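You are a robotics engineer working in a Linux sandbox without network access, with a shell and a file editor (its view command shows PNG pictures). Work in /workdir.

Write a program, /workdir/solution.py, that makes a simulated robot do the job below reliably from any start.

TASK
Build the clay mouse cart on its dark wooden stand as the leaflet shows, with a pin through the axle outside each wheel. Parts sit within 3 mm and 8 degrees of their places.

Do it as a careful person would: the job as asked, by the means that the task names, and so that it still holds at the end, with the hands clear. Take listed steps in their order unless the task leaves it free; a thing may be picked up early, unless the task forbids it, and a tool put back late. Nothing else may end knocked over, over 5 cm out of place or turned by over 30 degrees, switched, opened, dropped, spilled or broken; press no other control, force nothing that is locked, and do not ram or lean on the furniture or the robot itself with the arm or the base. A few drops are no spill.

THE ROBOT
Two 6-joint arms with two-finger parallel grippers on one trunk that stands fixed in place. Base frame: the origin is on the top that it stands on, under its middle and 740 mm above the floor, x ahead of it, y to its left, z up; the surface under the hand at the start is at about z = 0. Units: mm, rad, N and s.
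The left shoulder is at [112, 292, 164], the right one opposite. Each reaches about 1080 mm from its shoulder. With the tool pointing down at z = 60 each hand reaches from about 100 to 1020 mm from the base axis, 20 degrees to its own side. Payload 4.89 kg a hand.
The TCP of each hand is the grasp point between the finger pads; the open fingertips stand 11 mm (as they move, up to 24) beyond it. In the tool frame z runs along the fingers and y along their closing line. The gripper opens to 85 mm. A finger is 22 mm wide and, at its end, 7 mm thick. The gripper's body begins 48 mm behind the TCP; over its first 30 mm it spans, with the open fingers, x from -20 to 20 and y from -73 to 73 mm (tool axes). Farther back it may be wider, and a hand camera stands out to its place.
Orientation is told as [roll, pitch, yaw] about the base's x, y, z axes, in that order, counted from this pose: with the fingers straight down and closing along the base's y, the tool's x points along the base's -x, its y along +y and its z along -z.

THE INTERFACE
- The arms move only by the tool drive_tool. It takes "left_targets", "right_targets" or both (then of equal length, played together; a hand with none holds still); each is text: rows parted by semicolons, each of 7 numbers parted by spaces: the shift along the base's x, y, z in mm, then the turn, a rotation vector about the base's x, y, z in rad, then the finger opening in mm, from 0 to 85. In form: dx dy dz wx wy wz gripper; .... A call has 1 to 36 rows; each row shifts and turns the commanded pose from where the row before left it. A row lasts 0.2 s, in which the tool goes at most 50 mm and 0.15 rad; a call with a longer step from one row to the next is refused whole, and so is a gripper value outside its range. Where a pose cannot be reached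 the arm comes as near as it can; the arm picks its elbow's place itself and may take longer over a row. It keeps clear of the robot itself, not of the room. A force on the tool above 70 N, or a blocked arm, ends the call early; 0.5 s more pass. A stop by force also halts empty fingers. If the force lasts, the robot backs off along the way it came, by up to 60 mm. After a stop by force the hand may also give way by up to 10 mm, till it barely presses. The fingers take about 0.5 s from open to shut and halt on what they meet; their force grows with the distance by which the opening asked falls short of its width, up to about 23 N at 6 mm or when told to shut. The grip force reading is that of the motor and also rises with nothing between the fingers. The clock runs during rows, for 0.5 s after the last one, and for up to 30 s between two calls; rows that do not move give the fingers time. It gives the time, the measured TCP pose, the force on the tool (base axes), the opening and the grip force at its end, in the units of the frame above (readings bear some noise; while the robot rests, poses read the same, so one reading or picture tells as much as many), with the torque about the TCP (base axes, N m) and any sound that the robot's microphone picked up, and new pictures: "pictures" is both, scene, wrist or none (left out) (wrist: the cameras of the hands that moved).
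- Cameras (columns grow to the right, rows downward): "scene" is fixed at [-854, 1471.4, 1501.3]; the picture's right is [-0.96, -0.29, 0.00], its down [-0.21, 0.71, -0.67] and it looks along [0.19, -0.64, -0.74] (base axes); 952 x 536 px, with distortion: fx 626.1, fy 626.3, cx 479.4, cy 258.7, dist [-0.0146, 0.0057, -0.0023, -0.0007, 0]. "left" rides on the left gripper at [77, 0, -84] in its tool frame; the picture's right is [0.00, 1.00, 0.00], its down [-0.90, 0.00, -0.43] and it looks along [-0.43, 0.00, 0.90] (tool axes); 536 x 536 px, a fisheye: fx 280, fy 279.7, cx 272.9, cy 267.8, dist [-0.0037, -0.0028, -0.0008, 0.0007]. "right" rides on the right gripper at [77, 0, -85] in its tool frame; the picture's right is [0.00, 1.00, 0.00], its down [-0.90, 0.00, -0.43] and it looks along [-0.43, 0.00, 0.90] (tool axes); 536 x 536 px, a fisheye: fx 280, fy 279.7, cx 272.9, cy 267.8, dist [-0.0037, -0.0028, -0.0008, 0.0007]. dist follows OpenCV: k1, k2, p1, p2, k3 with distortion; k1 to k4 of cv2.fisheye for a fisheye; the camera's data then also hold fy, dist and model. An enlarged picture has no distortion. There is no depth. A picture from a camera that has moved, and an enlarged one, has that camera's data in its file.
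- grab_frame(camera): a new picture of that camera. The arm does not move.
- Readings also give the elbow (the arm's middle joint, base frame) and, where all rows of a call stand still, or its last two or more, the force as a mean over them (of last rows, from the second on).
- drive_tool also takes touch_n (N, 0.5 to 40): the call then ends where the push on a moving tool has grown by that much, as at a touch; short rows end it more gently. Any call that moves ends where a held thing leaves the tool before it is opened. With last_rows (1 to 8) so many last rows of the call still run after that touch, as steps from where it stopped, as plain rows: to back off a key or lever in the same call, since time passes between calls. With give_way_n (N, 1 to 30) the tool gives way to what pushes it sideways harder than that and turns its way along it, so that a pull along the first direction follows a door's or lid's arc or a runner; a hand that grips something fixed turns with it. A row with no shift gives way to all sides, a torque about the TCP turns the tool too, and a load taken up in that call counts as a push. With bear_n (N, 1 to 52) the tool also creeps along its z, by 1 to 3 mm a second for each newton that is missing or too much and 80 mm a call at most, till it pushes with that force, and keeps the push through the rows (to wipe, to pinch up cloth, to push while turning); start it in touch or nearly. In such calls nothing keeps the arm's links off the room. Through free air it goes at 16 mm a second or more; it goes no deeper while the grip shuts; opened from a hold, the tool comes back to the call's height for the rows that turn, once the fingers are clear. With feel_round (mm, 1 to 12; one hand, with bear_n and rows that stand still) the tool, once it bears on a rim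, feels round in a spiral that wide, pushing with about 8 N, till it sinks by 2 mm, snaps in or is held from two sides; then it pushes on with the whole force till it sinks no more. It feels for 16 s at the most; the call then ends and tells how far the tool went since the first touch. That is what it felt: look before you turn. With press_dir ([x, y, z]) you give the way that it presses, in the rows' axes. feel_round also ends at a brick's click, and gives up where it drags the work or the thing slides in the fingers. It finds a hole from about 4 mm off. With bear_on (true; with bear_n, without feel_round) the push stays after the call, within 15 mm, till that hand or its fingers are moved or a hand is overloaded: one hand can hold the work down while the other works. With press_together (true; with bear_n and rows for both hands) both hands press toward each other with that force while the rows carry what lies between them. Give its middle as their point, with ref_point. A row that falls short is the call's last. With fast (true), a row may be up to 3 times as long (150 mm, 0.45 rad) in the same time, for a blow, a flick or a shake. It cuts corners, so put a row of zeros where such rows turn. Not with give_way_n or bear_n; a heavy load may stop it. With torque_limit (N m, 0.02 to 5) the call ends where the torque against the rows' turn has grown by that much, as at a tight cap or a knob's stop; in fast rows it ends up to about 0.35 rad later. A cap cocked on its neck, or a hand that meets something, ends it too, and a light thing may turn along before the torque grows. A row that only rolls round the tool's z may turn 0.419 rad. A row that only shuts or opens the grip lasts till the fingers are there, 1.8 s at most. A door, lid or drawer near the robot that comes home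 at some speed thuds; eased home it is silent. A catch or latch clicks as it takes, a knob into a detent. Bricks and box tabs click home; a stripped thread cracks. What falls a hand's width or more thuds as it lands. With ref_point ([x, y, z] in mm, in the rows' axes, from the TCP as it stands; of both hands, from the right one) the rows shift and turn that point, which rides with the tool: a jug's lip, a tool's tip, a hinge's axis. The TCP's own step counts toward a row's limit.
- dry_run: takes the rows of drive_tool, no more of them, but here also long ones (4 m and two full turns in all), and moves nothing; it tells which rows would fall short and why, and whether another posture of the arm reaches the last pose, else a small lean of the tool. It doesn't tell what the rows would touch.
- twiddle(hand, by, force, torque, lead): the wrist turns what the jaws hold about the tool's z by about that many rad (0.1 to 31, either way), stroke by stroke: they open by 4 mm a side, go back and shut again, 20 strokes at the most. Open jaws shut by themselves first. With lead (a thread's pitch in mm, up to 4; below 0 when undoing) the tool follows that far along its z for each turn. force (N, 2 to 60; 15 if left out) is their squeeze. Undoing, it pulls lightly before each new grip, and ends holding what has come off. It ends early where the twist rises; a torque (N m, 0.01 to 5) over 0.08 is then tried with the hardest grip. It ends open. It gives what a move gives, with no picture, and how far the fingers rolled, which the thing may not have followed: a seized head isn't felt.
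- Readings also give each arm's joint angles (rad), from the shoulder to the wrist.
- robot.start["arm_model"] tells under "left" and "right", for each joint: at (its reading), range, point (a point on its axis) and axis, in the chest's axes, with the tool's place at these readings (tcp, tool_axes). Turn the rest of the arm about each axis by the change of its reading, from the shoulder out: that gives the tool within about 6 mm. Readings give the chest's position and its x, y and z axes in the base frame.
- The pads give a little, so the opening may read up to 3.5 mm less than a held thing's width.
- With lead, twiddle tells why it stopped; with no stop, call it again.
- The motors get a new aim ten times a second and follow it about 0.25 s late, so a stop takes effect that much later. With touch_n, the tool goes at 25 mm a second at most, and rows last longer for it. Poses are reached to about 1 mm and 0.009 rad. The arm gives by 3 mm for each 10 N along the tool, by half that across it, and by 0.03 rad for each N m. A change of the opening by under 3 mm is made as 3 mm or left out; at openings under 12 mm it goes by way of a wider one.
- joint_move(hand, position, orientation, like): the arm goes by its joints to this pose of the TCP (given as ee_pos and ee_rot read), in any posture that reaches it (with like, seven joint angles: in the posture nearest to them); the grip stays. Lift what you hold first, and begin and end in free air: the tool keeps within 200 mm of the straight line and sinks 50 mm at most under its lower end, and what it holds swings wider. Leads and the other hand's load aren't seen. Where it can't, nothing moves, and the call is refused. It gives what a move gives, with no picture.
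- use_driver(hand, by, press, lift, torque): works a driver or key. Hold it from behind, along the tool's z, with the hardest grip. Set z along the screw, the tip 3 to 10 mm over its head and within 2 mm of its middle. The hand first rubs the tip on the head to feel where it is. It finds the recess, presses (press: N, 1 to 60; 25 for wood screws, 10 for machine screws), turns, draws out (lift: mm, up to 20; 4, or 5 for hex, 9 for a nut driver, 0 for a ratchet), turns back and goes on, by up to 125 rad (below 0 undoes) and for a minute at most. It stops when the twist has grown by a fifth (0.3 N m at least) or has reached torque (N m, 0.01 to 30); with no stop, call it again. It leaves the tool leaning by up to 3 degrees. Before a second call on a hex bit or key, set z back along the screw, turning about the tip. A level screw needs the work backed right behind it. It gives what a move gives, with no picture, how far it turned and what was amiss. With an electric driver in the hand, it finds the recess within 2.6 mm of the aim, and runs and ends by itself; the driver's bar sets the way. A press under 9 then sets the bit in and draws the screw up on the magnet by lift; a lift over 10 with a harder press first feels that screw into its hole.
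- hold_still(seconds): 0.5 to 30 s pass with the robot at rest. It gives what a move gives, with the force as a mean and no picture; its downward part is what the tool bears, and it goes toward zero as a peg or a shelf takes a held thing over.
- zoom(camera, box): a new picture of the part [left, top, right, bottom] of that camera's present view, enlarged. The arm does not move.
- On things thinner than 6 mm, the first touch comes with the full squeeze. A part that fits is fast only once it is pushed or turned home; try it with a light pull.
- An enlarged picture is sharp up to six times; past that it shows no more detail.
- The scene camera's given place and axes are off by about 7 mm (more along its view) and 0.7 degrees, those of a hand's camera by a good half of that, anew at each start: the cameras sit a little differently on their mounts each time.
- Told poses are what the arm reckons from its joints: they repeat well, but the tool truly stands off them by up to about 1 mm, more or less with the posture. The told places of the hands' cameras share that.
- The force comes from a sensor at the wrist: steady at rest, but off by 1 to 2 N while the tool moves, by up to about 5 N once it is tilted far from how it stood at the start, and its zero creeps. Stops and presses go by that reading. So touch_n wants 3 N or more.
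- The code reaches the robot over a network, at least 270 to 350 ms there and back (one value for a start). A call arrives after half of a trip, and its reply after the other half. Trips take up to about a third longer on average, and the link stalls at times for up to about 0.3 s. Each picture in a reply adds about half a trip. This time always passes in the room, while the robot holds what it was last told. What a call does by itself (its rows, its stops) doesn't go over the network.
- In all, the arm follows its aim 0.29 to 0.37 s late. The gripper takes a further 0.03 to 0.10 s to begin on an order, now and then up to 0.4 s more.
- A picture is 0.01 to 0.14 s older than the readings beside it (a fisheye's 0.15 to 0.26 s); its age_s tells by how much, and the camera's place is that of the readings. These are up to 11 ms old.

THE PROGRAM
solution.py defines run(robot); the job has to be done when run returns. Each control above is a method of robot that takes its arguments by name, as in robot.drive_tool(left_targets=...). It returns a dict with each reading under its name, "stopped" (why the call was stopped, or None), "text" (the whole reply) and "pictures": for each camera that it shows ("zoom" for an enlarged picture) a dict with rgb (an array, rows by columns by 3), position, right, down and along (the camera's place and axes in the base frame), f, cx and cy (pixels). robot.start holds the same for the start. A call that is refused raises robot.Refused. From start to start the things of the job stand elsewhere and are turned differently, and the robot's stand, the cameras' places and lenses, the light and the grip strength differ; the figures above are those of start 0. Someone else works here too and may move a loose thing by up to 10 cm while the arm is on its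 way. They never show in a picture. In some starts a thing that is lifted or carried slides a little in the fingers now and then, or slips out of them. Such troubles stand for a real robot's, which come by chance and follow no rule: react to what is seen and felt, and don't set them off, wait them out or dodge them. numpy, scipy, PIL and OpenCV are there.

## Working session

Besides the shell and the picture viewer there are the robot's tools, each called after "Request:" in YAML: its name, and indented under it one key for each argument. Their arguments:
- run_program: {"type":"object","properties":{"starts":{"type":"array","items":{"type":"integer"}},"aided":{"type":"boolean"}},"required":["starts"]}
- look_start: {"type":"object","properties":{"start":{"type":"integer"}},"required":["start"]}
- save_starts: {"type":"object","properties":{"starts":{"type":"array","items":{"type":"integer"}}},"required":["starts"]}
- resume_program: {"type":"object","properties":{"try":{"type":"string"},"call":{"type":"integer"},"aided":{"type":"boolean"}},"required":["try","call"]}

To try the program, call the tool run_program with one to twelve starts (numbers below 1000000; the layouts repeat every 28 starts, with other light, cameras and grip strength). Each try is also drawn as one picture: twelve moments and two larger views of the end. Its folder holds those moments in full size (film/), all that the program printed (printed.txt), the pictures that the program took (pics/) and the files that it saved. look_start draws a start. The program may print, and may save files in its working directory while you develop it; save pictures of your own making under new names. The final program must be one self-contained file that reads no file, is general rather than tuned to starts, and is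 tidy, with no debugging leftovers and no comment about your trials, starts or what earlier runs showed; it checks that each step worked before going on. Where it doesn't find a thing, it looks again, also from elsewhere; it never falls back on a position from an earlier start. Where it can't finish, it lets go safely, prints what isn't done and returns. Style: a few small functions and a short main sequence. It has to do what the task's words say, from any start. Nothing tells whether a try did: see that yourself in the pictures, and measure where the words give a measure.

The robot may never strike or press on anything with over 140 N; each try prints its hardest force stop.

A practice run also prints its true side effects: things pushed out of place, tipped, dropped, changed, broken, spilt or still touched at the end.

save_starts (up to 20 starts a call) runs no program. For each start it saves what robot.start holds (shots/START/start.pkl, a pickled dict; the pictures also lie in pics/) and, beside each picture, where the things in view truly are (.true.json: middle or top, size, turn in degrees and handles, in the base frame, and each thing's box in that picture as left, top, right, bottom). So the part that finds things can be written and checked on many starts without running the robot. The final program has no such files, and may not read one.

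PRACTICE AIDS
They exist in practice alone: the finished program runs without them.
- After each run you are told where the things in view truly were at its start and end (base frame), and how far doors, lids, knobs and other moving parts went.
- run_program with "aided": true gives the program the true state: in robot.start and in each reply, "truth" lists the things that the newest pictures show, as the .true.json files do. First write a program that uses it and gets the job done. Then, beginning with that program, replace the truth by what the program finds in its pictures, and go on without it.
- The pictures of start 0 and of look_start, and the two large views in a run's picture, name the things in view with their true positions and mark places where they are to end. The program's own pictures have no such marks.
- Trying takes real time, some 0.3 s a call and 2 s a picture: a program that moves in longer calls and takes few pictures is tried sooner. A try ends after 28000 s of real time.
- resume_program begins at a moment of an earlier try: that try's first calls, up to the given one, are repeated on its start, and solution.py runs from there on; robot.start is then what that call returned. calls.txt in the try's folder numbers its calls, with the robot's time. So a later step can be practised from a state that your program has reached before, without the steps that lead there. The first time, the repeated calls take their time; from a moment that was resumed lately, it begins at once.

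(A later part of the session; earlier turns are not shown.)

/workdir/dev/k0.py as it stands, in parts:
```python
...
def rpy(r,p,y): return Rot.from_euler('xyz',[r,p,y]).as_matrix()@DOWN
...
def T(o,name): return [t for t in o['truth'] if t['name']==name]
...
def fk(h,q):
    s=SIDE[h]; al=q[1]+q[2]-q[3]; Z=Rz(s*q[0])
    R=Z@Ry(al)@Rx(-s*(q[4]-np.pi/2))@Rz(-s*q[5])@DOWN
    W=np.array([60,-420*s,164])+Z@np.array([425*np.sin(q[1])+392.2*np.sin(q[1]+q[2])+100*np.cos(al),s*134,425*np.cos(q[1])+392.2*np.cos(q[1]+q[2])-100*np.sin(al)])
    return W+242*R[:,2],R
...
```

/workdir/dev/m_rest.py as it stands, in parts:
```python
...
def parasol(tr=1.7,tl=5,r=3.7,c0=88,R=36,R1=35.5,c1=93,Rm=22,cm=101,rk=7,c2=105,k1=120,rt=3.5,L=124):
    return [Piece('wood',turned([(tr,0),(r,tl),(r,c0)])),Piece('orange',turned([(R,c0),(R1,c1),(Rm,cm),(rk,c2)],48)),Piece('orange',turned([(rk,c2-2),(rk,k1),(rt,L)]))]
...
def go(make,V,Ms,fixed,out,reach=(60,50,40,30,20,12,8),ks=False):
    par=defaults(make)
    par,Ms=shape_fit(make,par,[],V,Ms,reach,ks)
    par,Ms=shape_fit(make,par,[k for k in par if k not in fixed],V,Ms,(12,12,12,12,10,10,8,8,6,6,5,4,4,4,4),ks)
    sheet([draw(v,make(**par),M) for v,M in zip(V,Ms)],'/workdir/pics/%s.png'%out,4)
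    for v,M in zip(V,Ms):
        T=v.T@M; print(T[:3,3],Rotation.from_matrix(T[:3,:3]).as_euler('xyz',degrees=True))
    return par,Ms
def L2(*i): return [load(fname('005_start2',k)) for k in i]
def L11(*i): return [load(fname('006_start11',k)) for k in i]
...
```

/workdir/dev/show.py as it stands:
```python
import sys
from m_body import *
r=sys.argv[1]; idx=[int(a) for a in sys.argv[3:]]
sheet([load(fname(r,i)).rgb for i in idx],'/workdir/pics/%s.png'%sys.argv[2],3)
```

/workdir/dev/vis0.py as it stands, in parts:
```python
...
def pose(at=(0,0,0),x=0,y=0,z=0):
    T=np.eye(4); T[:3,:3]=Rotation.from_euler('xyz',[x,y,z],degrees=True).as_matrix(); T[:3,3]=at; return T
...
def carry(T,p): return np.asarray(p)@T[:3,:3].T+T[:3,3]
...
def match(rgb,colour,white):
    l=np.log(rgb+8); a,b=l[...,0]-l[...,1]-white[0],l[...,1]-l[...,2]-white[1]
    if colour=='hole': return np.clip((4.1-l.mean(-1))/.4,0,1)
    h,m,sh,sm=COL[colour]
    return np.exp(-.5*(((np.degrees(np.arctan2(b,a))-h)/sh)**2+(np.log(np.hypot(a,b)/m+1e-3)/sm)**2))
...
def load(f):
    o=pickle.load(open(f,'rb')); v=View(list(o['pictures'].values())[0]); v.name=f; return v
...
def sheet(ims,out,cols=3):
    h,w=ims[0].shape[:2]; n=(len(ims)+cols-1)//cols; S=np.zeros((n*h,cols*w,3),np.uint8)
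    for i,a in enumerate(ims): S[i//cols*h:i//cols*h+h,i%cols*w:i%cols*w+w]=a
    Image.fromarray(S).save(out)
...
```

View /workdir/pics/a.png

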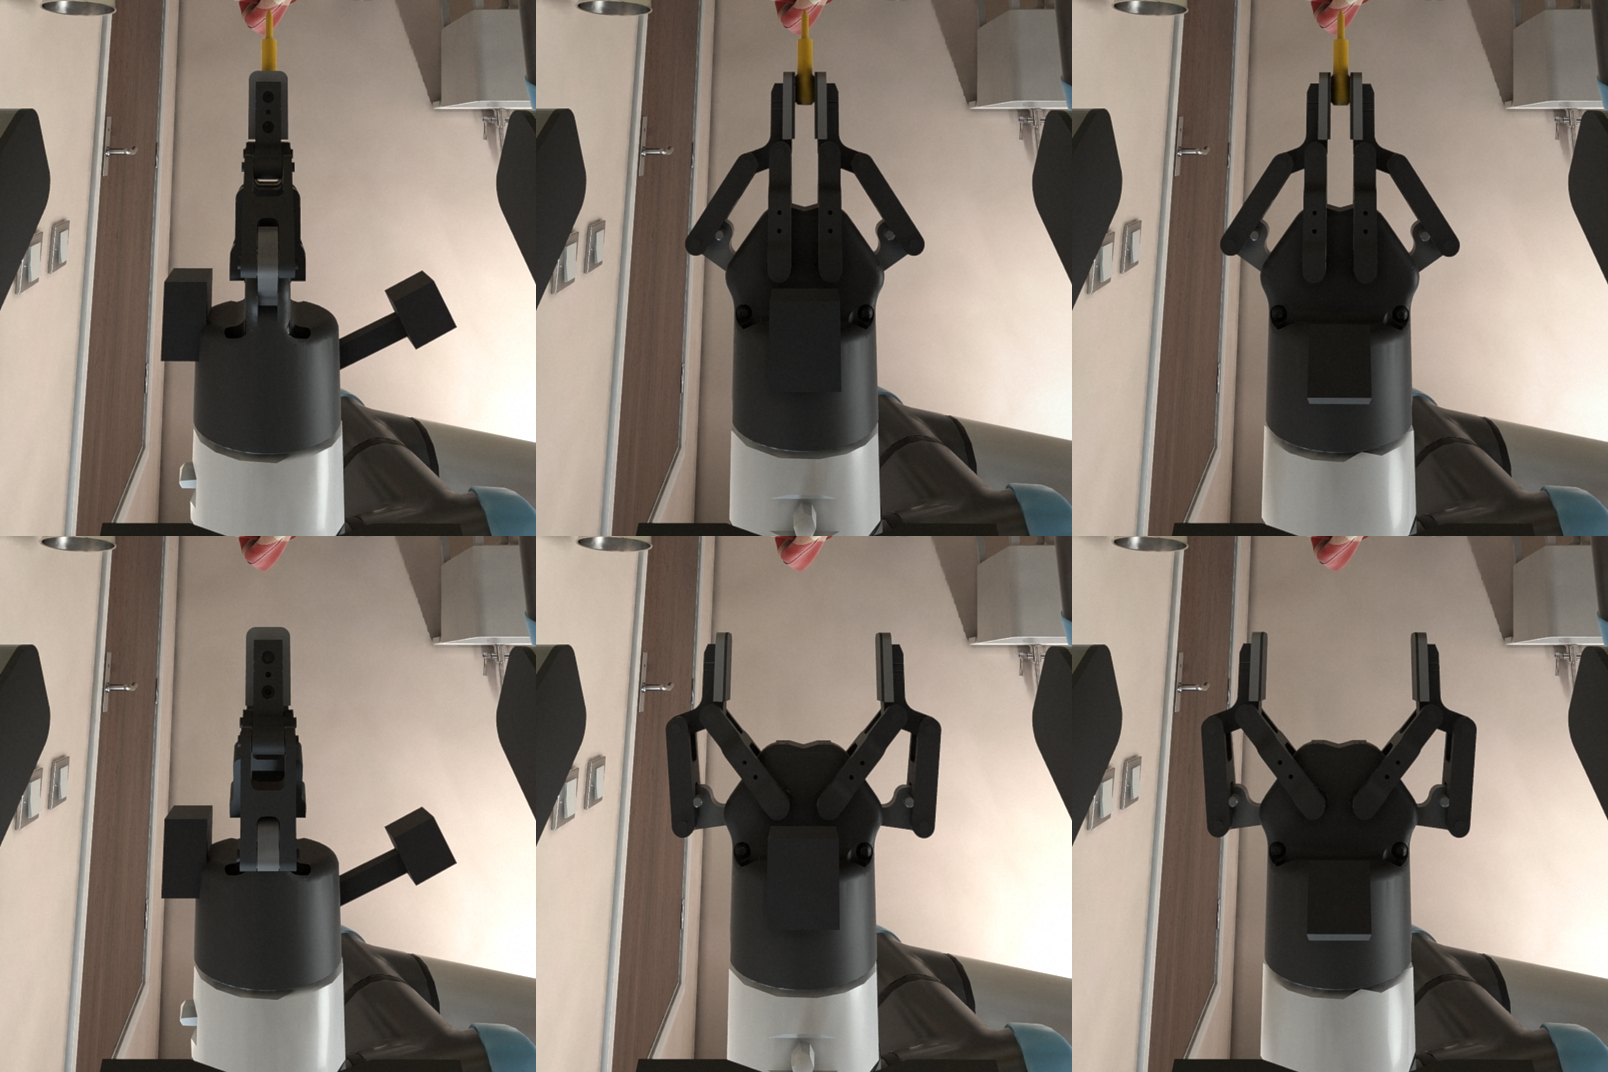

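```bash
cd /workdir/dev; cat > rect.py <<'E'
from m_rest import *
ims=[]
for i,R,ax in ((12,pose(),0),(13,pose(z=-90),1),(16,pose(z=-90),1)):
    v=L11(i)[0]; T=pose([381.2,180-10.6,230+4.5])@R@pose(y=180)
    a,b=np.meshgrid(np.arange(-110,110,.33),np.arange(65,-190,-.33)); P=np.zeros(a.shape+(3,)); P[...,ax]=a; P[...,2]=b
    uv=np.float32(v.px(carry(inv(v.T)@T,P))); im=cv2.remap(v.rgb,uv[...,0],uv[...,1],cv2.INTER_CUBIC)
    im=np.uint8(255*(im/255.)**.55)
    for x in range(-100,101,20):
        u=int((x+110)/.33); cv2.line(im,(u,0),(u,999),(0,200,255),1); cv2.putText(im,str(x),(u+2,12),0,.4,(0,0,255))
    for z in range(-180,61,20):
        u=int((65-z)/.33); cv2.line(im,(0,u),(999,u),(0,200,255),1); cv2.putText(im,str(z),(2,u-2),0,.4,(0,0,255))
    ims.append(im)
sheet(ims,'/workdir/pics/a.png',3)
E
python rect.py
```

```text
(no output)
```

View /workdir/pics/a.png

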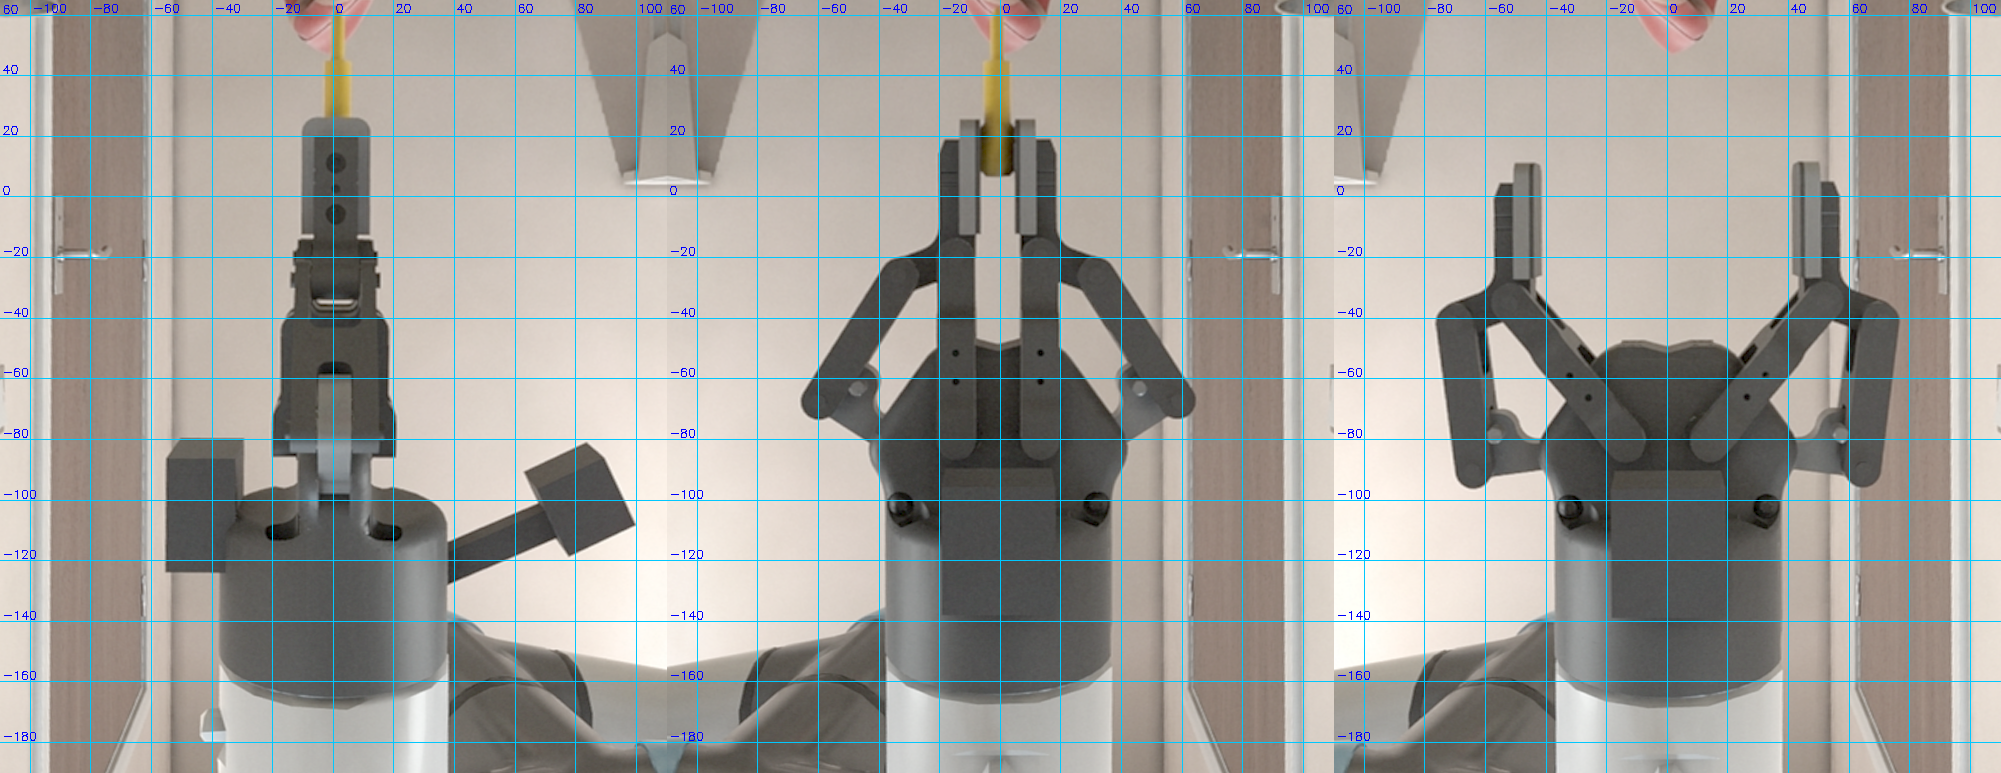

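```bash
cd /workdir/dev; cat > rect2.py <<'E'
from m_rest import *
v=L11(9)[0]; T=pose([381.2,150-10.6,300+4.5])@pose(z=-90)@pose(y=180)
a,b=np.meshgrid(np.arange(-15,15,.05),np.arange(66,0,-.05)); P=np.zeros(a.shape+(3,)); P[...,1]=a; P[...,2]=b
uv=np.float32(v.px(carry(inv(v.T)@T,P))); im=cv2.remap(v.rgb,uv[...,0],uv[...,1],cv2.INTER_CUBIC)
f=np.float32(im); y=(f[...,1]-f[...,2])/(f[...,1]+f[...,2]+8)
for r in range(40,1300,20):
    yy=f[r,:,2]; m=y[r]>.2
    if m.any():
        i=np.where(m)[0]; print('%.1f: %.2f %.2f w %.2f'%(b[r,0],a[0,i[0]],a[0,i[-1]],a[0,i[-1]]-a[0,i[0]]),end=' | ')
print()
V=L11(23,24,25,26)+L2(20,21,22)
best=[]
for vs,c,yaw in((V[:4],[631,-336,46],-37),(V[4:],[526,-112,46],-7)):
    for v in vs:
        sc=[]
        m=match(np.float32(v.rgb),'orange',v.white)>.3
        for z in range(0,360,10):
            M=inv(v.T)@pose(c,y=135,z=z)@pose([0,0,-62]); im=np.zeros((536,536),np.uint8)
            for p in parasol()[1:]: cv2.fillConvexPoly(im,cv2.convexHull(np.int32(v.px(carry(M,p.points)))),1)
            sc.append(((im&m).sum()/(im|m).sum(),z,M))
        s=max(sc,key=lambda s:s[0]); print(s[:2]); best.append(s[2])
go(parasol,V,best,['L','R'],'a')
E
python rect2.py
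```

```text
61.0: -1.70 0.25 w 1.95 | 60.0: -2.05 0.60 w 2.65 | 59.0: -2.40 1.00 w 3.40 | 58.0: -2.75 1.30 w 4.05 | 57.0: -2.85 1.45 w 4.30 | 56.0: -2.85 1.45 w 4.30 | 55.0: -2.90 1.45 w 4.35 | 54.0: -2.85 1.45 w 4.30 | 53.0: -2.85 1.50 w 4.35 | 52.0: -2.85 1.50 w 4.35 | 51.0: -2.85 1.50 w 4.35 | 50.0: -2.85 1.50 w 4.35 | 49.0: -2.85 1.50 w 4.35 | 48.0: -2.85 1.50 w 4.35 | 47.0: -2.80 1.50 w 4.30 | 46.0: -2.80 1.50 w 4.30 | 45.0: -2.75 1.50 w 4.25 | 44.0: -2.70 1.45 w 4.15 | 43.0: -5.05 3.75 w 8.80 | 42.0: -5.05 3.80 w 8.85 | 41.0: -5.05 3.80 w 8.85 | 40.0: -5.05 3.80 w 8.85 | 39.0: -5.05 3.80 w 8.85 | 38.0: -5.05 3.80 w 8.85 | 37.0: -5.05 3.80 w 8.85 | 36.0: -5.05 3.75 w 8.80 | 35.0: -5.05 3.80 w 8.85 | 34.0: -5.05 3.80 w 8.85 | 33.0: -5.05 3.80 w 8.85 | 32.0: -5.05 3.80 w 8.85 | 31.0: -5.05 3.80 w 8.85 | 30.0: -5.00 3.80 w 8.80 | 29.0: -5.00 3.80 w 8.80 | 28.0: -5.00 3.80 w 8.80 | 27.0: -4.95 3.80 w 8.75 | 26.0: -4.90 3.75 w 8.65 | 25.0: -4.85 3.75 w 8.60 | 24.0: -4.85 3.80 w 8.65 | 23.0: -5.30 4.25 w 9.55 | 22.0: -6.00 5.05 w 11.05 | 21.0: -6.15 4.80 w 10.95 | 20.0: -6.10 4.80 w 10.90 | 19.0: -6.10 5.05 w 11.15 | 18.0: -6.10 4.80 w 10.90 | 17.0: -6.05 5.10 w 11.15 | 16.0: -6.15 4.80 w 10.95 | 15.0: -6.10 5.15 w 11.25 | 14.0: -6.15 4.80 w 10.95 | 13.0: -6.15 5.10 w 11.25 | 12.0: -6.15 4.80 w 10.95 | 11.0: -6.15 4.80 w 10.95 | 10.0: -6.15 4.60 w 10.75 | 9.0: -6.10 4.50 w 10.60 | 8.0: -6.10 4.80 w 10.90 | 7.0: -5.25 4.20 w 9.45 | 6.0: -4.45 3.40 w 7.85 | 
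(np.float64(0.8615658271248485), 70)
(np.float64(0.8439652513621877), 70)
(np.float64(0.7757862698681096), 70)
(np.float64(0.8387072453569903), 70)
(np.float64(nan), 0)
(np.float64(nan), 0)
(np.float64(nan), 0)/workdir/dev/rect2.py:20: RuntimeWarning: invalid value encountered in scalar divide
  sc.append(((im&m).sum()/(im|m).sum(),z,M))
Traceback (most recent call last):
  File "/workdir/dev/rect2.py", line 22, in <module>
    go(parasol,V,best,['L','R'],'a')
    ~~^^^^^^^^^^^^^^^^^^^^^^^^^^^^^^
  File "/workdir/dev/m_rest.py", line 16, in go
    par,Ms=shape_fit(make,par,[],V,Ms,reach,ks)
           ~~~~~~~~~^^^^^^^^^^^^^^^^^^^^^^^^^^^
  File "/workdir/dev/vis0.py", line 88, in shape_fit
    e,w=edges(v,uv,N,np.array([p.colour for p in pieces])[I],reach)
        ~~~~~^^^^^^^^^^^^^^^^^^^^^^^^^^^^^^^^^^^^^^^^^^^^^^^^^^^^^^
  File "/workdir/dev/vis0.py", line 60, in edges
    prof=cv2.remap(view.img,at[...,0],at[...,1],cv2.INTER_LINEAR,borderMode=cv2.BORDER_REPLICATE)
cv2.error: OpenCV(4.12.0) /io/opencv/modules/imgproc/src/imgwarp.cpp:1703: error: (-215:Assertion failed) !_map1.empty() in function 'remap'
```

View /workdir/pics/a.png

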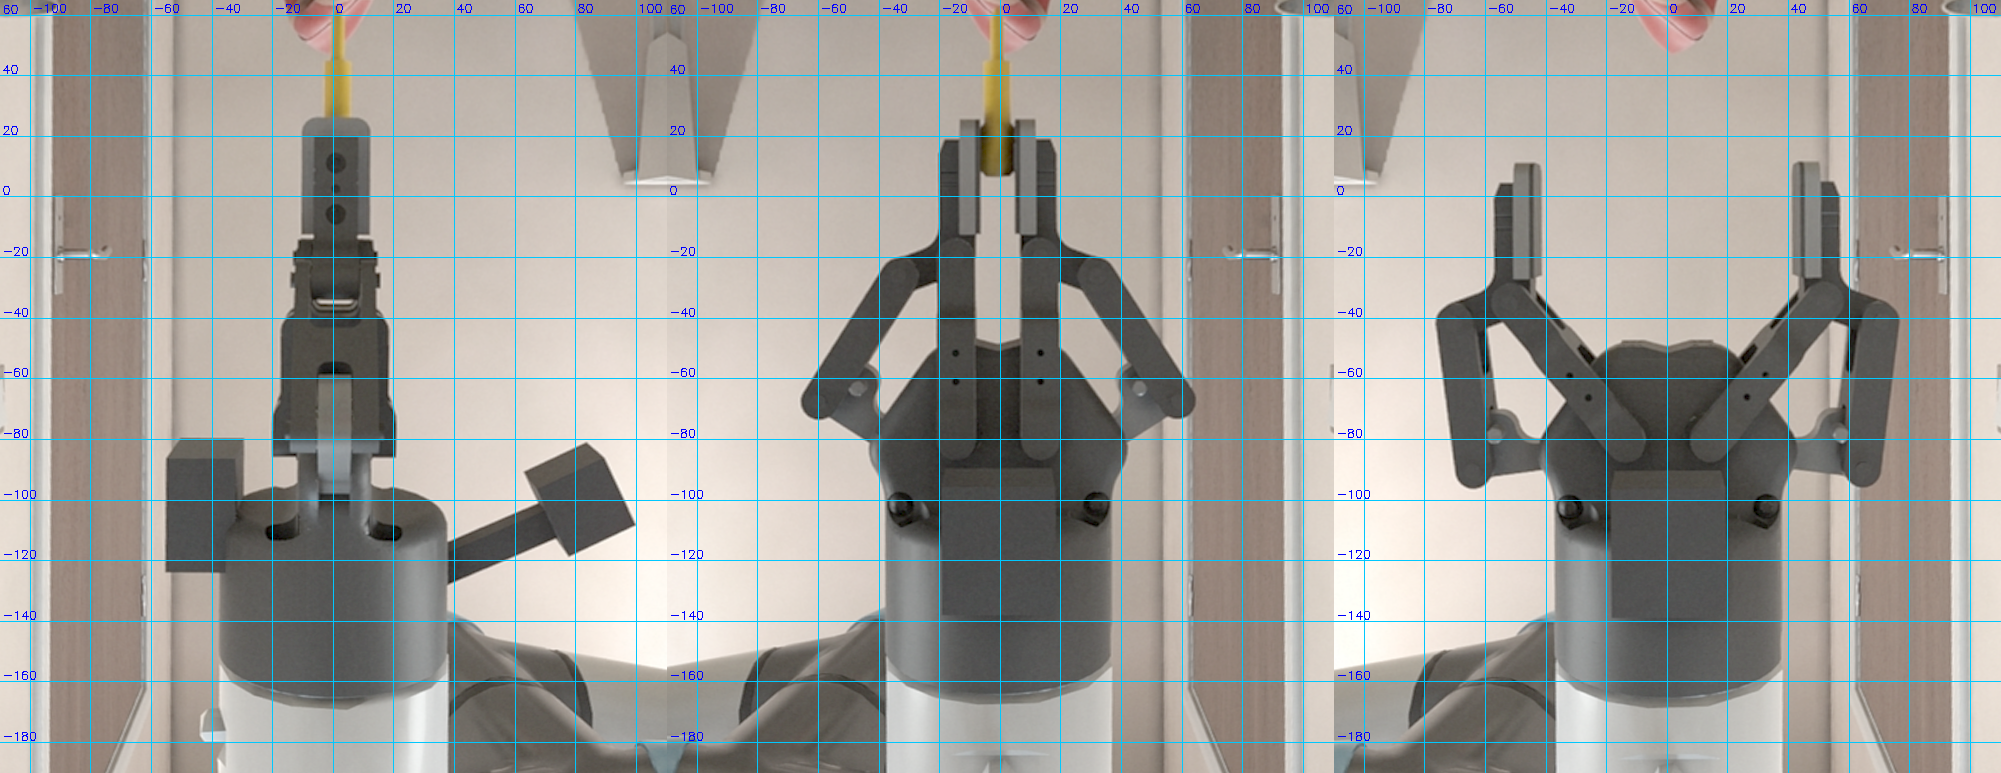

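```bash
cd /workdir/dev; python show.py 005_start2 b 20 21 22; grep -n "go right" ../runs/005_start2/printed.txt | tail -5 | cut -c1-220; sed -i 's/V=L11(23,24,25,26)+L2(20,21,22)/V=L11(23,24,25,26)/' rect2.py; python rect2.py | tail -7
```

```text
18:go right [170.4  27.4 159.1] err [ 67.6 -66.4  -0.6] [  0.4   -0.75 -79.23] None t 58.7
19:go right [ 558.9 -112.   196.5] err [-320.9   72.9  -38. ] [ -59.64  -22.93 -128.5 ] None t 60.4
20:go right [ 430.8 -112.   167.1] err [-192.9   73.9   -8.7] [   0.58   -1.29 -138.83] None t 62.2
21:go right [458.7 -44.7 167.1] err [-220.8    6.6   -8.7] [ 4.000e-02 -1.110e+00 -9.388e+01] None t 63.9
22:go right [ 400 -150  300] err [-162.3  112.2 -140.3] [ -28.91  -12.86 -135.92] None t 65.7
(np.float64(0.8387072453569903), 70)
rms 1.2365095195093987 {}
rms 0.2638290346034569 {'tr': '1.73+-0.07', 'tl': '4.39+-0.28', 'r': '4.12+-0.01', 'c0': '88.66+-0.09', 'R1': '36.89+-0.05', 'c1': '94.15+-0.11', 'Rm': '25.41+-0.71', 'cm': '97.65+-0.71', 'rk': '7.21+-0.06', 'c2': '103.28+-0.71', 'k1': '119.75+-0.70', 'rt': '7.05+-0.11'}
[ 625.24 -380.51   93.02] [ 172.6    44.34 -113.07]
[ 621.98 -380.02   93.99] [ 172.44   44.59 -112.96]
[ 622.57 -379.74   93.97] [ 171.56   44.53 -114.21]
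[ 622.58 -380.07   95.  ] [-176.79   45.    -97.85]
```

View /workdir/pics/b.png

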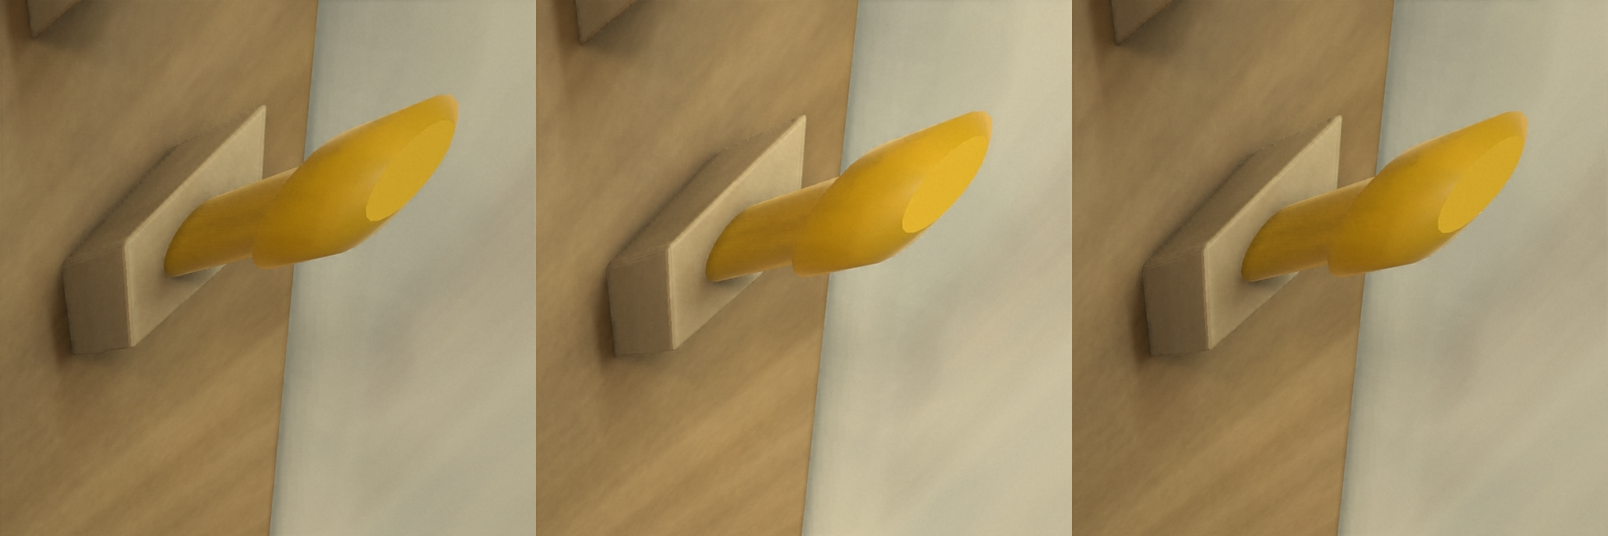

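View /workdir/pics/a.png

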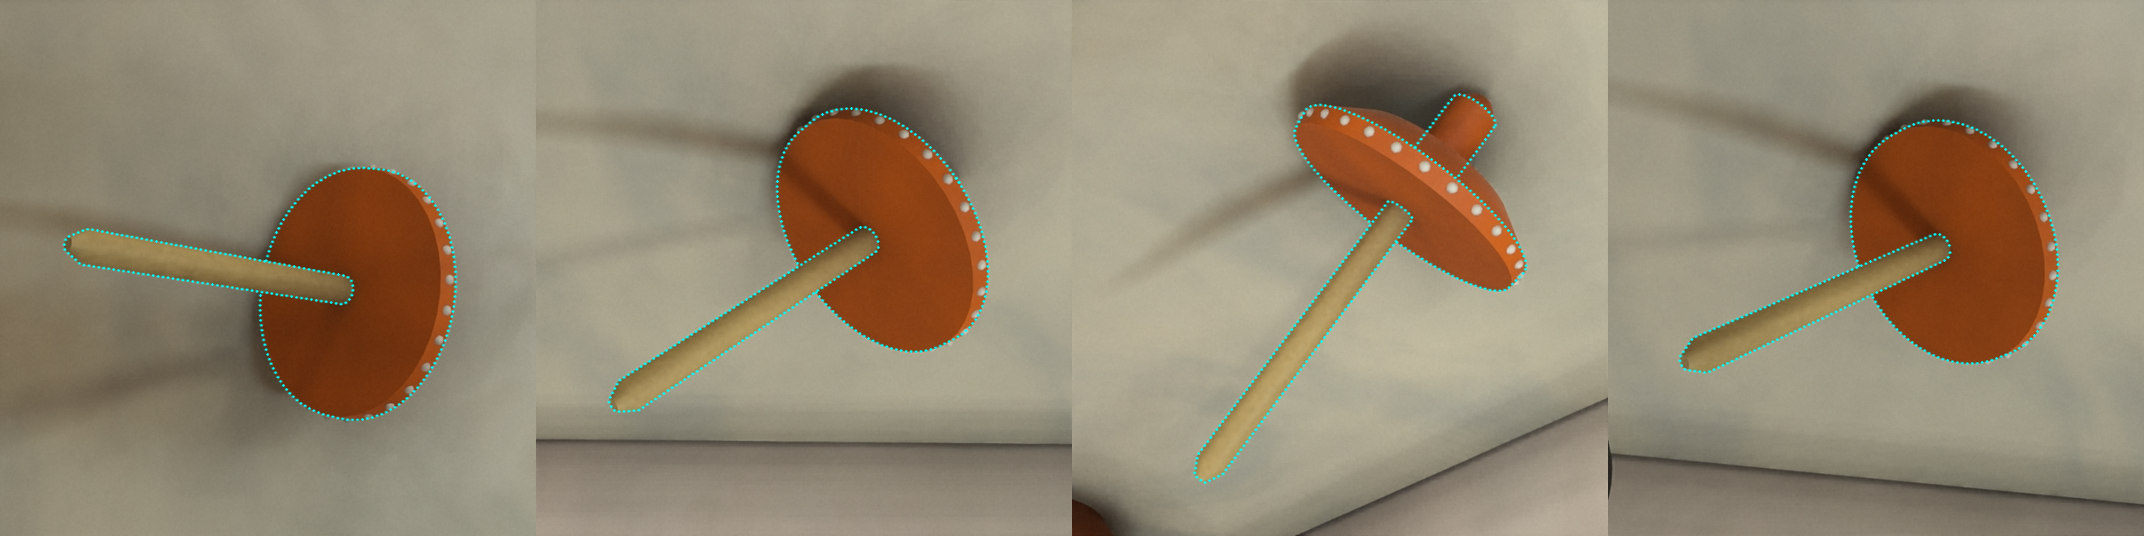

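```bash
cd /workdir; head -32 runs/006_start11/printed.txt | cut -c1-260; cat runs/006_start11/calls.txt | head -8 | cut -c1-200; python - <<'E'
import pickle,numpy as np,sys
sys.path.insert(0,'dev')
from k0 import *
np.set_printoptions(precision=3,suppress=True,linewidth=200)
for s in range(0,8):
    o=pickle.load(open(f'shots/{s}/start.pkl','rb'))
    for h in('left','right'):
        c=o['pictures'][h]; R=rpy(*o[h+'_ee_rot']); print(s,h,R.T@(c['position']-o[h+'_ee_pos']),R.T@c['along'],R.T@c['right'],c['f'],c['fy'],c['cx'],c['cy'],c['dist'],o[h+'_ee_pos'])
print(o.keys())
E
```

```text
goj right [ 400 -200  300] err [ 0.1 -0.1  0.4] [ 0.17 -0.11  0.  ] None t 2.1 dq [-0.001 -0.001  0.002  0.001 -0.002 -0.001]
goj left [400 400 300] err [-0.6  0.  -0.5] [ 0.11 -0.11  0.  ] None t 4.1 dq [-0.    -0.001  0.003  0.003  0.002 -0.   ]
[0, 0, 0] [399.5 400.1 299.6] [0. 0. 0.] [323.  400.8 383.7] [ 4.294e-01 -1.000e-04 -9.031e-01] [399.7 400.1 299.4]
[1, 0, 0] [400.6 400.3 299.7] [0. 0. 0.] [323.9 400.7 383.7] [ 4.293e-01  1.000e-04 -9.031e-01] [400.6 400.4 299.5]
[1, 0, 0] [401.8 400.4 299.5] [0. 0. 0.] [324.9 401.  383.5] [ 4.295e-01 -2.000e-04 -9.030e-01] [401.8 400.8 299.3]
[0.3, 0, 0] [401.8 400.4 299.5] [0. 0. 0.] [324.9 401.  383.5] [ 4.295e-01 -2.000e-04 -9.030e-01] [401.8 400.8 299.3]
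[-0.3, 0, 0] [401.8 400.4 299.5] [0. 0. 0.] [324.9 401.  383.5] [ 4.295e-01 -2.000e-04 -9.030e-01] [401.8 400.8 299.3]
[0, 0.5, 0] [401.8 400.4 299.5] [0. 0. 0.] [324.9 401.  383.5] [ 4.295e-01 -2.000e-04 -9.030e-01] [401.8 400.8 299.3]
[0, 0, -1] [401.8 400.4 299.5] [0. 0. 0.] [324.9 401.  383.5] [ 4.295e-01 -2.000e-04 -9.030e-01] [401.8 400.8 299.3]
[20, 0, 0] [422.4 400.3 299.2] [0.    0.002 0.   ] [345.5 400.9 383.2] [ 4.293e-01 -2.000e-04 -9.032e-01] [422.4 400.  299.4]
[-20, 0, 0] [401.9 400.2 298.8] [0. 0. 0.] [325.3 400.8 382.7] [ 4.299e-01 -1.000e-04 -9.028e-01] [402.3 401.  298.7]
[0, 0, -20] [402.1 400.3 278.6] [0. 0. 0.] [325.4 400.7 363. ] [ 4.297e-01 -3.000e-04 -9.030e-01] [402.6 400.4 278.6]
[0, 0, 20] [402.1 400.2 299.1] [0. 0. 0.] [325.4 400.8 383.1] [ 0.43    0.     -0.9028] [402.2 400.3 299.5]
left hand would fall short: row 1, 2 (row 1: the arm would meet the robot's body; short by 126.0 mm and 0.0 rad; no clear posture reaches the last pose from here)
{'stopped': None, 'text': 'every row is in reach', 'every row is in reach': '', 'pictures': {}}
goj left [388.4 447.  150. ] err [-0.1  0.1 -0.2] [ 0.    0.   -0.09] None t 25.4 dq [-0.     0.001  0.001  0.001  0.    -0.004]
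go left [388.4 447.   46. ] err [-0.6  0.5 -0.1] [ 0.03 -0.13 -0.09] None t 27.6
grip 0 56.0 37.6 [1.2, 0.5, 0.3]
go left [388.4 447.  280. ] err [-0.5  0.1  0.4] [ 0.11 -0.03  0.19] None t 33.7
goj right [380 -60 250] err [-0.3 -0.4 -0.4] [-0.1   0.07 -0.07] None t 37.5 dq [-0.001 -0.001  0.001  0.     0.002  0.002]
goj left [380 150 300] err [ 0.5 -0.3 -0.4] [-0.11  0.   -0.57] None t 40.1 dq [-0.001  0.001  0.     0.001 -0.002 -0.01 ]
force [0.7, 0.7, -4.8] [-0.11, 0.14, -0.01]
goj left [380 150 300] err [ 0.6 -0.2 -0.1] [-0.12  0.29  0.5 ] None t 45.4 dq [-0.001  0.005 -0.004 -0.004 -0.004  0.007]
force [0.7, 0.7, -4.3] [-0.08, 0.11, -0.02]
goj left [380 150 300] err [0.  0.8 0. ] [ 0.24 -0.4  -0.08] None t 49.5 dq [ 0.001 -0.004  0.001  0.007  0.004 -0.002]
force [-1.9, 3.3, -4.8] [-0.42, -0.25, 0.14]
goj left [380 150 300] err [-0.4 -1.  -0.5] [-0.11  0.06  0.11] None t 54.8 dq [ 0.003  0.     0.001  0.005 -0.001  0.006]
force [-1.9, 3.4, -4.4] [-0.38, -0.2, 0.13]
goj left [380 150 300] err [-0.4  0.3  0.1] [ 0.1   0.23 -0.  ] None t 58.6 dq [-0.001  0.    -0.002 -0.003  0.002  0.002]
force [-3.9, 6.3, -4.5] [-0.33, -0.22, 0.44]
goj left [388.4 447.  280. ] err [ 0.8 -0.1  0.2] [-0.53  0.01 -0.1 ] None t 64.4 dq [-0.003  0.004 -0.005 -0.006 -0.007 -0.005]
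go left [388.4 447.   46.5] err [-0.7 -0.5 -0.2] [ 0.39 -0.1  -0.21] None t 67.8
1 2.1 s drive_tool
2 4.1 s drive_tool
3 5.3 s drive_tool
4 5.7 s zoom
5 7.0 s drive_tool
6 7.4 s zoom
7 8.8 s drive_tool
8 9.1 s zoom
0 left [ 76.399  -0.322 -84.   ] [-0.431  0.001  0.902] [ 0.     1.    -0.001] 280.0 279.7 272.9 267.8 [-0.004 -0.003 -0.001  0.001] [573.8, 486.2, 322.2]
0 right [ 77.4  -0.3 -83.8] [-0.431  0.001  0.902] [-0.001  1.    -0.001] 280.0 279.7 272.9 267.8 [-0.004 -0.003 -0.001  0.001] [474.5, 15.9, 282.3]
1 left [ 76.799  -0.485 -84.401] [-0.43   0.002  0.903] [ 0.002  1.    -0.001] 280.0 279.7 272.9 267.8 [-0.004 -0.003 -0.001  0.001] [435.6, 456.7, 325.6]
1 right [ 77.3   0.1 -84.1] [-0.43   0.001  0.903] [ 0.001  1.    -0.001] 280.0 279.7 272.9 267.8 [-0.004 -0.003 -0.001  0.001] [383.0, 64.2, 338.2]
2 left [ 77.2     0.154 -84.   ] [-0.43  -0.     0.903] [-0.001  1.    -0.001] 280.0 279.7 272.9 267.8 [-0.004 -0.003 -0.001  0.001] [445.9, 489.8, 257.6]
2 right [ 76.4   0.2 -84. ] [-0.43  -0.     0.903] [-0.  1.  0.] 280.0 279.7 272.9 267.8 [-0.004 -0.003 -0.001  0.001] [385.9, 44.0, 344.2]
3 left [ 76.702  -0.578 -84.201] [-0.429  0.001  0.903] [-0.     1.    -0.001] 280.0 279.7 272.9 267.8 [-0.004 -0.003 -0.001  0.001] [479.7, 454.4, 305.0]
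3 right [ 77.5  -0.1 -83.9] [-0.43   0.001  0.903] [ 0.001  1.    -0.001] 280.0 279.7 272.9 267.8 [-0.004 -0.003 -0.001  0.001] [473.0, -37.7, 349.2]
4 left [ 76.6    -0.053 -84.3  ] [-0.431  0.     0.903] [0.001 1.    0.   ] 280.0 279.7 272.9 267.8 [-0.004 -0.003 -0.001  0.001] [466.8, 601.1, 308.3]
4 right [ 76.6  -0.5 -83.8] [-0.43   0.001  0.903] [ 0.     1.    -0.001] 280.0 279.7 272.9 267.8 [-0.004 -0.003 -0.001  0.001] [470.0, 67.2, 281.0]
5 left [ 76.264  -0.413 -83.951] [-0.431  0.001  0.902] [-0.     1.    -0.001] 280.0 279.7 272.9 267.8 [-0.004 -0.003 -0.001  0.001] [541.0, 532.7, 355.3]
5 right [ 77.2  -0.5 -83.7] [-0.432  0.001  0.902] [ 0.     1.    -0.002] 280.0 279.7 272.9 267.8 [-0.004 -0.003 -0.001  0.001] [473.2, 39.4, 260.9]
6 left [ 77.4     0.021 -84.201] [-0.429  0.001  0.903] [ 0.     1.    -0.001] 280.0 279.7 272.9 267.8 [-0.004 -0.003 -0.001  0.001] [439.8, 440.5, 338.5]
6 right [ 76.4   0.4 -83.8] [-0.43   0.001  0.903] [ 0.001  1.    -0.001] 280.0 279.7 272.9 267.8 [-0.004 -0.003 -0.001  0.001] [386.1, 41.8, 354.1]
7 left [ 76.8  -0.6 -84. ] [-0.43   0.001  0.903] [ 0.001  1.    -0.   ] 280.0 279.7 272.9 267.8 [-0.004 -0.003 -0.001  0.001] [521.3, 549.7, 273.4]
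7 right [ 77.4   0.1 -83.9] [-0.429  0.001  0.903] [ 0.001  1.    -0.001] 280.0 279.7 272.9 267.8 [-0.004 -0.003 -0.001  0.001] [386.0, 41.8, 307.3]
dict_keys(['stopped', 'text', 'time', 'left_ee_pos', 'left_ee_rot', 'left_wrist_force', 'left_torque', 'left_width', 'left_gripper_force', 'left_joint angles', 'left_elbow', 'right_ee_pos', 'right_ee_rot', 'right_wrist_force', 'right_torque', 'right_width', 'right_gripper_force', 'right_joint angles', 'right_elbow', 'chest position', 'chest axes', 'pictures', 'arm_model'])
```

```bash
cd /workdir; python - <<'E'
import cv2,numpy as np,glob,json
fs=sorted(glob.glob('runs/006_start11/pics/*_zoom.png'))[:11]
g=[np.float32(cv2.imread(f,0)) for f in fs]
print(json.load(open(fs[0][:-3]+'json')))
for a,b,f in zip(g,g[1:7],fs[1:]):
    W=np.eye(2,3,dtype=np.float32); _,W=cv2.findTransformECC(a,b,W,cv2.MOTION_AFFINE); print(f[-12:],W@[268,268,1]-268,np.sqrt(np.linalg.det(W[:,:2])))
E
```

```text
{'position': [323.0, 400.8, 383.7], 'right': [0.0007, 1.0, 0.0002], 'down': [0.9031, -0.0007, 0.4294], 'along': [0.4294, -0.0001, -0.9031], 'f': 1442.6, 'cx': 392.5, 'cy': 365.0, 'age_s': 0.22}
007_zoom.png [-0.63304684 -3.6328187 ] 1.0015666
009_zoom.png [-0.66310404 -3.60650285] 1.0011607
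012_zoom.png [-0.00783053  0.00121965] 1.0000043
014_zoom.png [0.01760185 0.02227025] 0.99998957
016_zoom.png [-0.04032357  0.04437766] 0.9999656
019_zoom.png [ 0.0086163 -0.058884 ] 1.0000187
```

```bash
cd /workdir; cat dev/cls.py; df -h . | tail -1; python - <<'E'
import pickle,numpy as np,sys,glob
sys.path.insert(0,'dev')
from k0 import *
np.set_printoptions(precision=2,suppress=True,linewidth=200)
E=[];P=[]
for s in range(0,28):
    o=pickle.load(open(f'shots/{s}/start.pkl','rb'))
    for h in('left','right'):
        p,R=fk(h,np.delete(o[h+'_joint angles'],2)); E.append(p-o[h+'_ee_pos'])
    P.append(np.r_[o['left_ee_pos'],o['right_ee_pos'],o['left_ee_rot'][2],o['right_ee_rot'][2],o['chest position']])
print(np.abs(E).max(0),np.min(P,0),np.max(P,0))
print(pickle.load(open('runs/006_start11/028_shelf.pkl','rb'))['text'][:900])
E
```

```text
import numpy as np,cv2,sys
from PIL import Image
pts={'runs/005_start2/pics/057_zoom.png':{'body':(340,270),'axle':(410,140),'board':(300,100),'peg':(325,266),'hole':(413,433),'table':(500,60)},
'runs/005_start2/pics/068_zoom.png':{'bodydark':(200,170),'bodymouse':(270,230),'axle':(60,240),'axledark':(30,215),'shadow':(200,90)},
'runs/005_start2/pics/017_zoom.png':{'stand':(270,240),'standdark':(270,120),'plate':(80,200),'peg':(277,220),'table':(100,450)},
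'runs/005_start2/pics/029_zoom.png':{'wheel':(270,410),'wheeldark':(200,280),'rack':(270,130),'stand':(100,470)},
'runs/005_start2/pics/034_zoom.png':{'pin':(283,380),'pintop':(283,450),'shank':(283,260),'rack':(283,120),'board':(100,100)},
'runs/005_start2/pics/044_zoom.png':{'seat':(280,240),'dark':(380,330),'side':(380,110)},
'runs/006_start11/025_parasol.png':{'canopy':(400,250),'knob':(395,130),'rim':(366,180),'stick':(230,350),'table':(100,200),'shadow':(330,90)},
'runs/006_start11/023_parasol.png':{'canopy':(400,220),'stick':(230,260),'table':(100,400)},
'runs/006_start11/011_pin_own.png':{'pin':(257,220),'top':(255,350),'head':(255,300),'finger':(330,310),'finger2':(390,400)}}
for f,P in pts.items():
    a=np.array(Image.open(f).convert('RGB')).astype(float)
    for n,(u,v) in P.items():
        x=np.median(a[v-2:v+3,u-2:u+3].reshape(-1,3),0); l=np.log(x+8); A,B=l[0]-l[1]-.03,l[1]-l[2]-.16
        print(f[-14:],n,x,'hue %.0f mag %.2f L %.2f'%(np.degrees(np.arctan2(B,A)),np.hypot(A,B),l.mean()))
/dev/vda        252G  1.8G   80G   3% /
[0.72 0.81 1.04] [334.1  379.7  246.9  383.   -37.7  255.9   -0.01  -0.    -0.2   -0.2  163.8 ] [653.6 619.5 355.4 561.   86.4 354.1   0.    0.    0.2   0.2 164.2]
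taken
```

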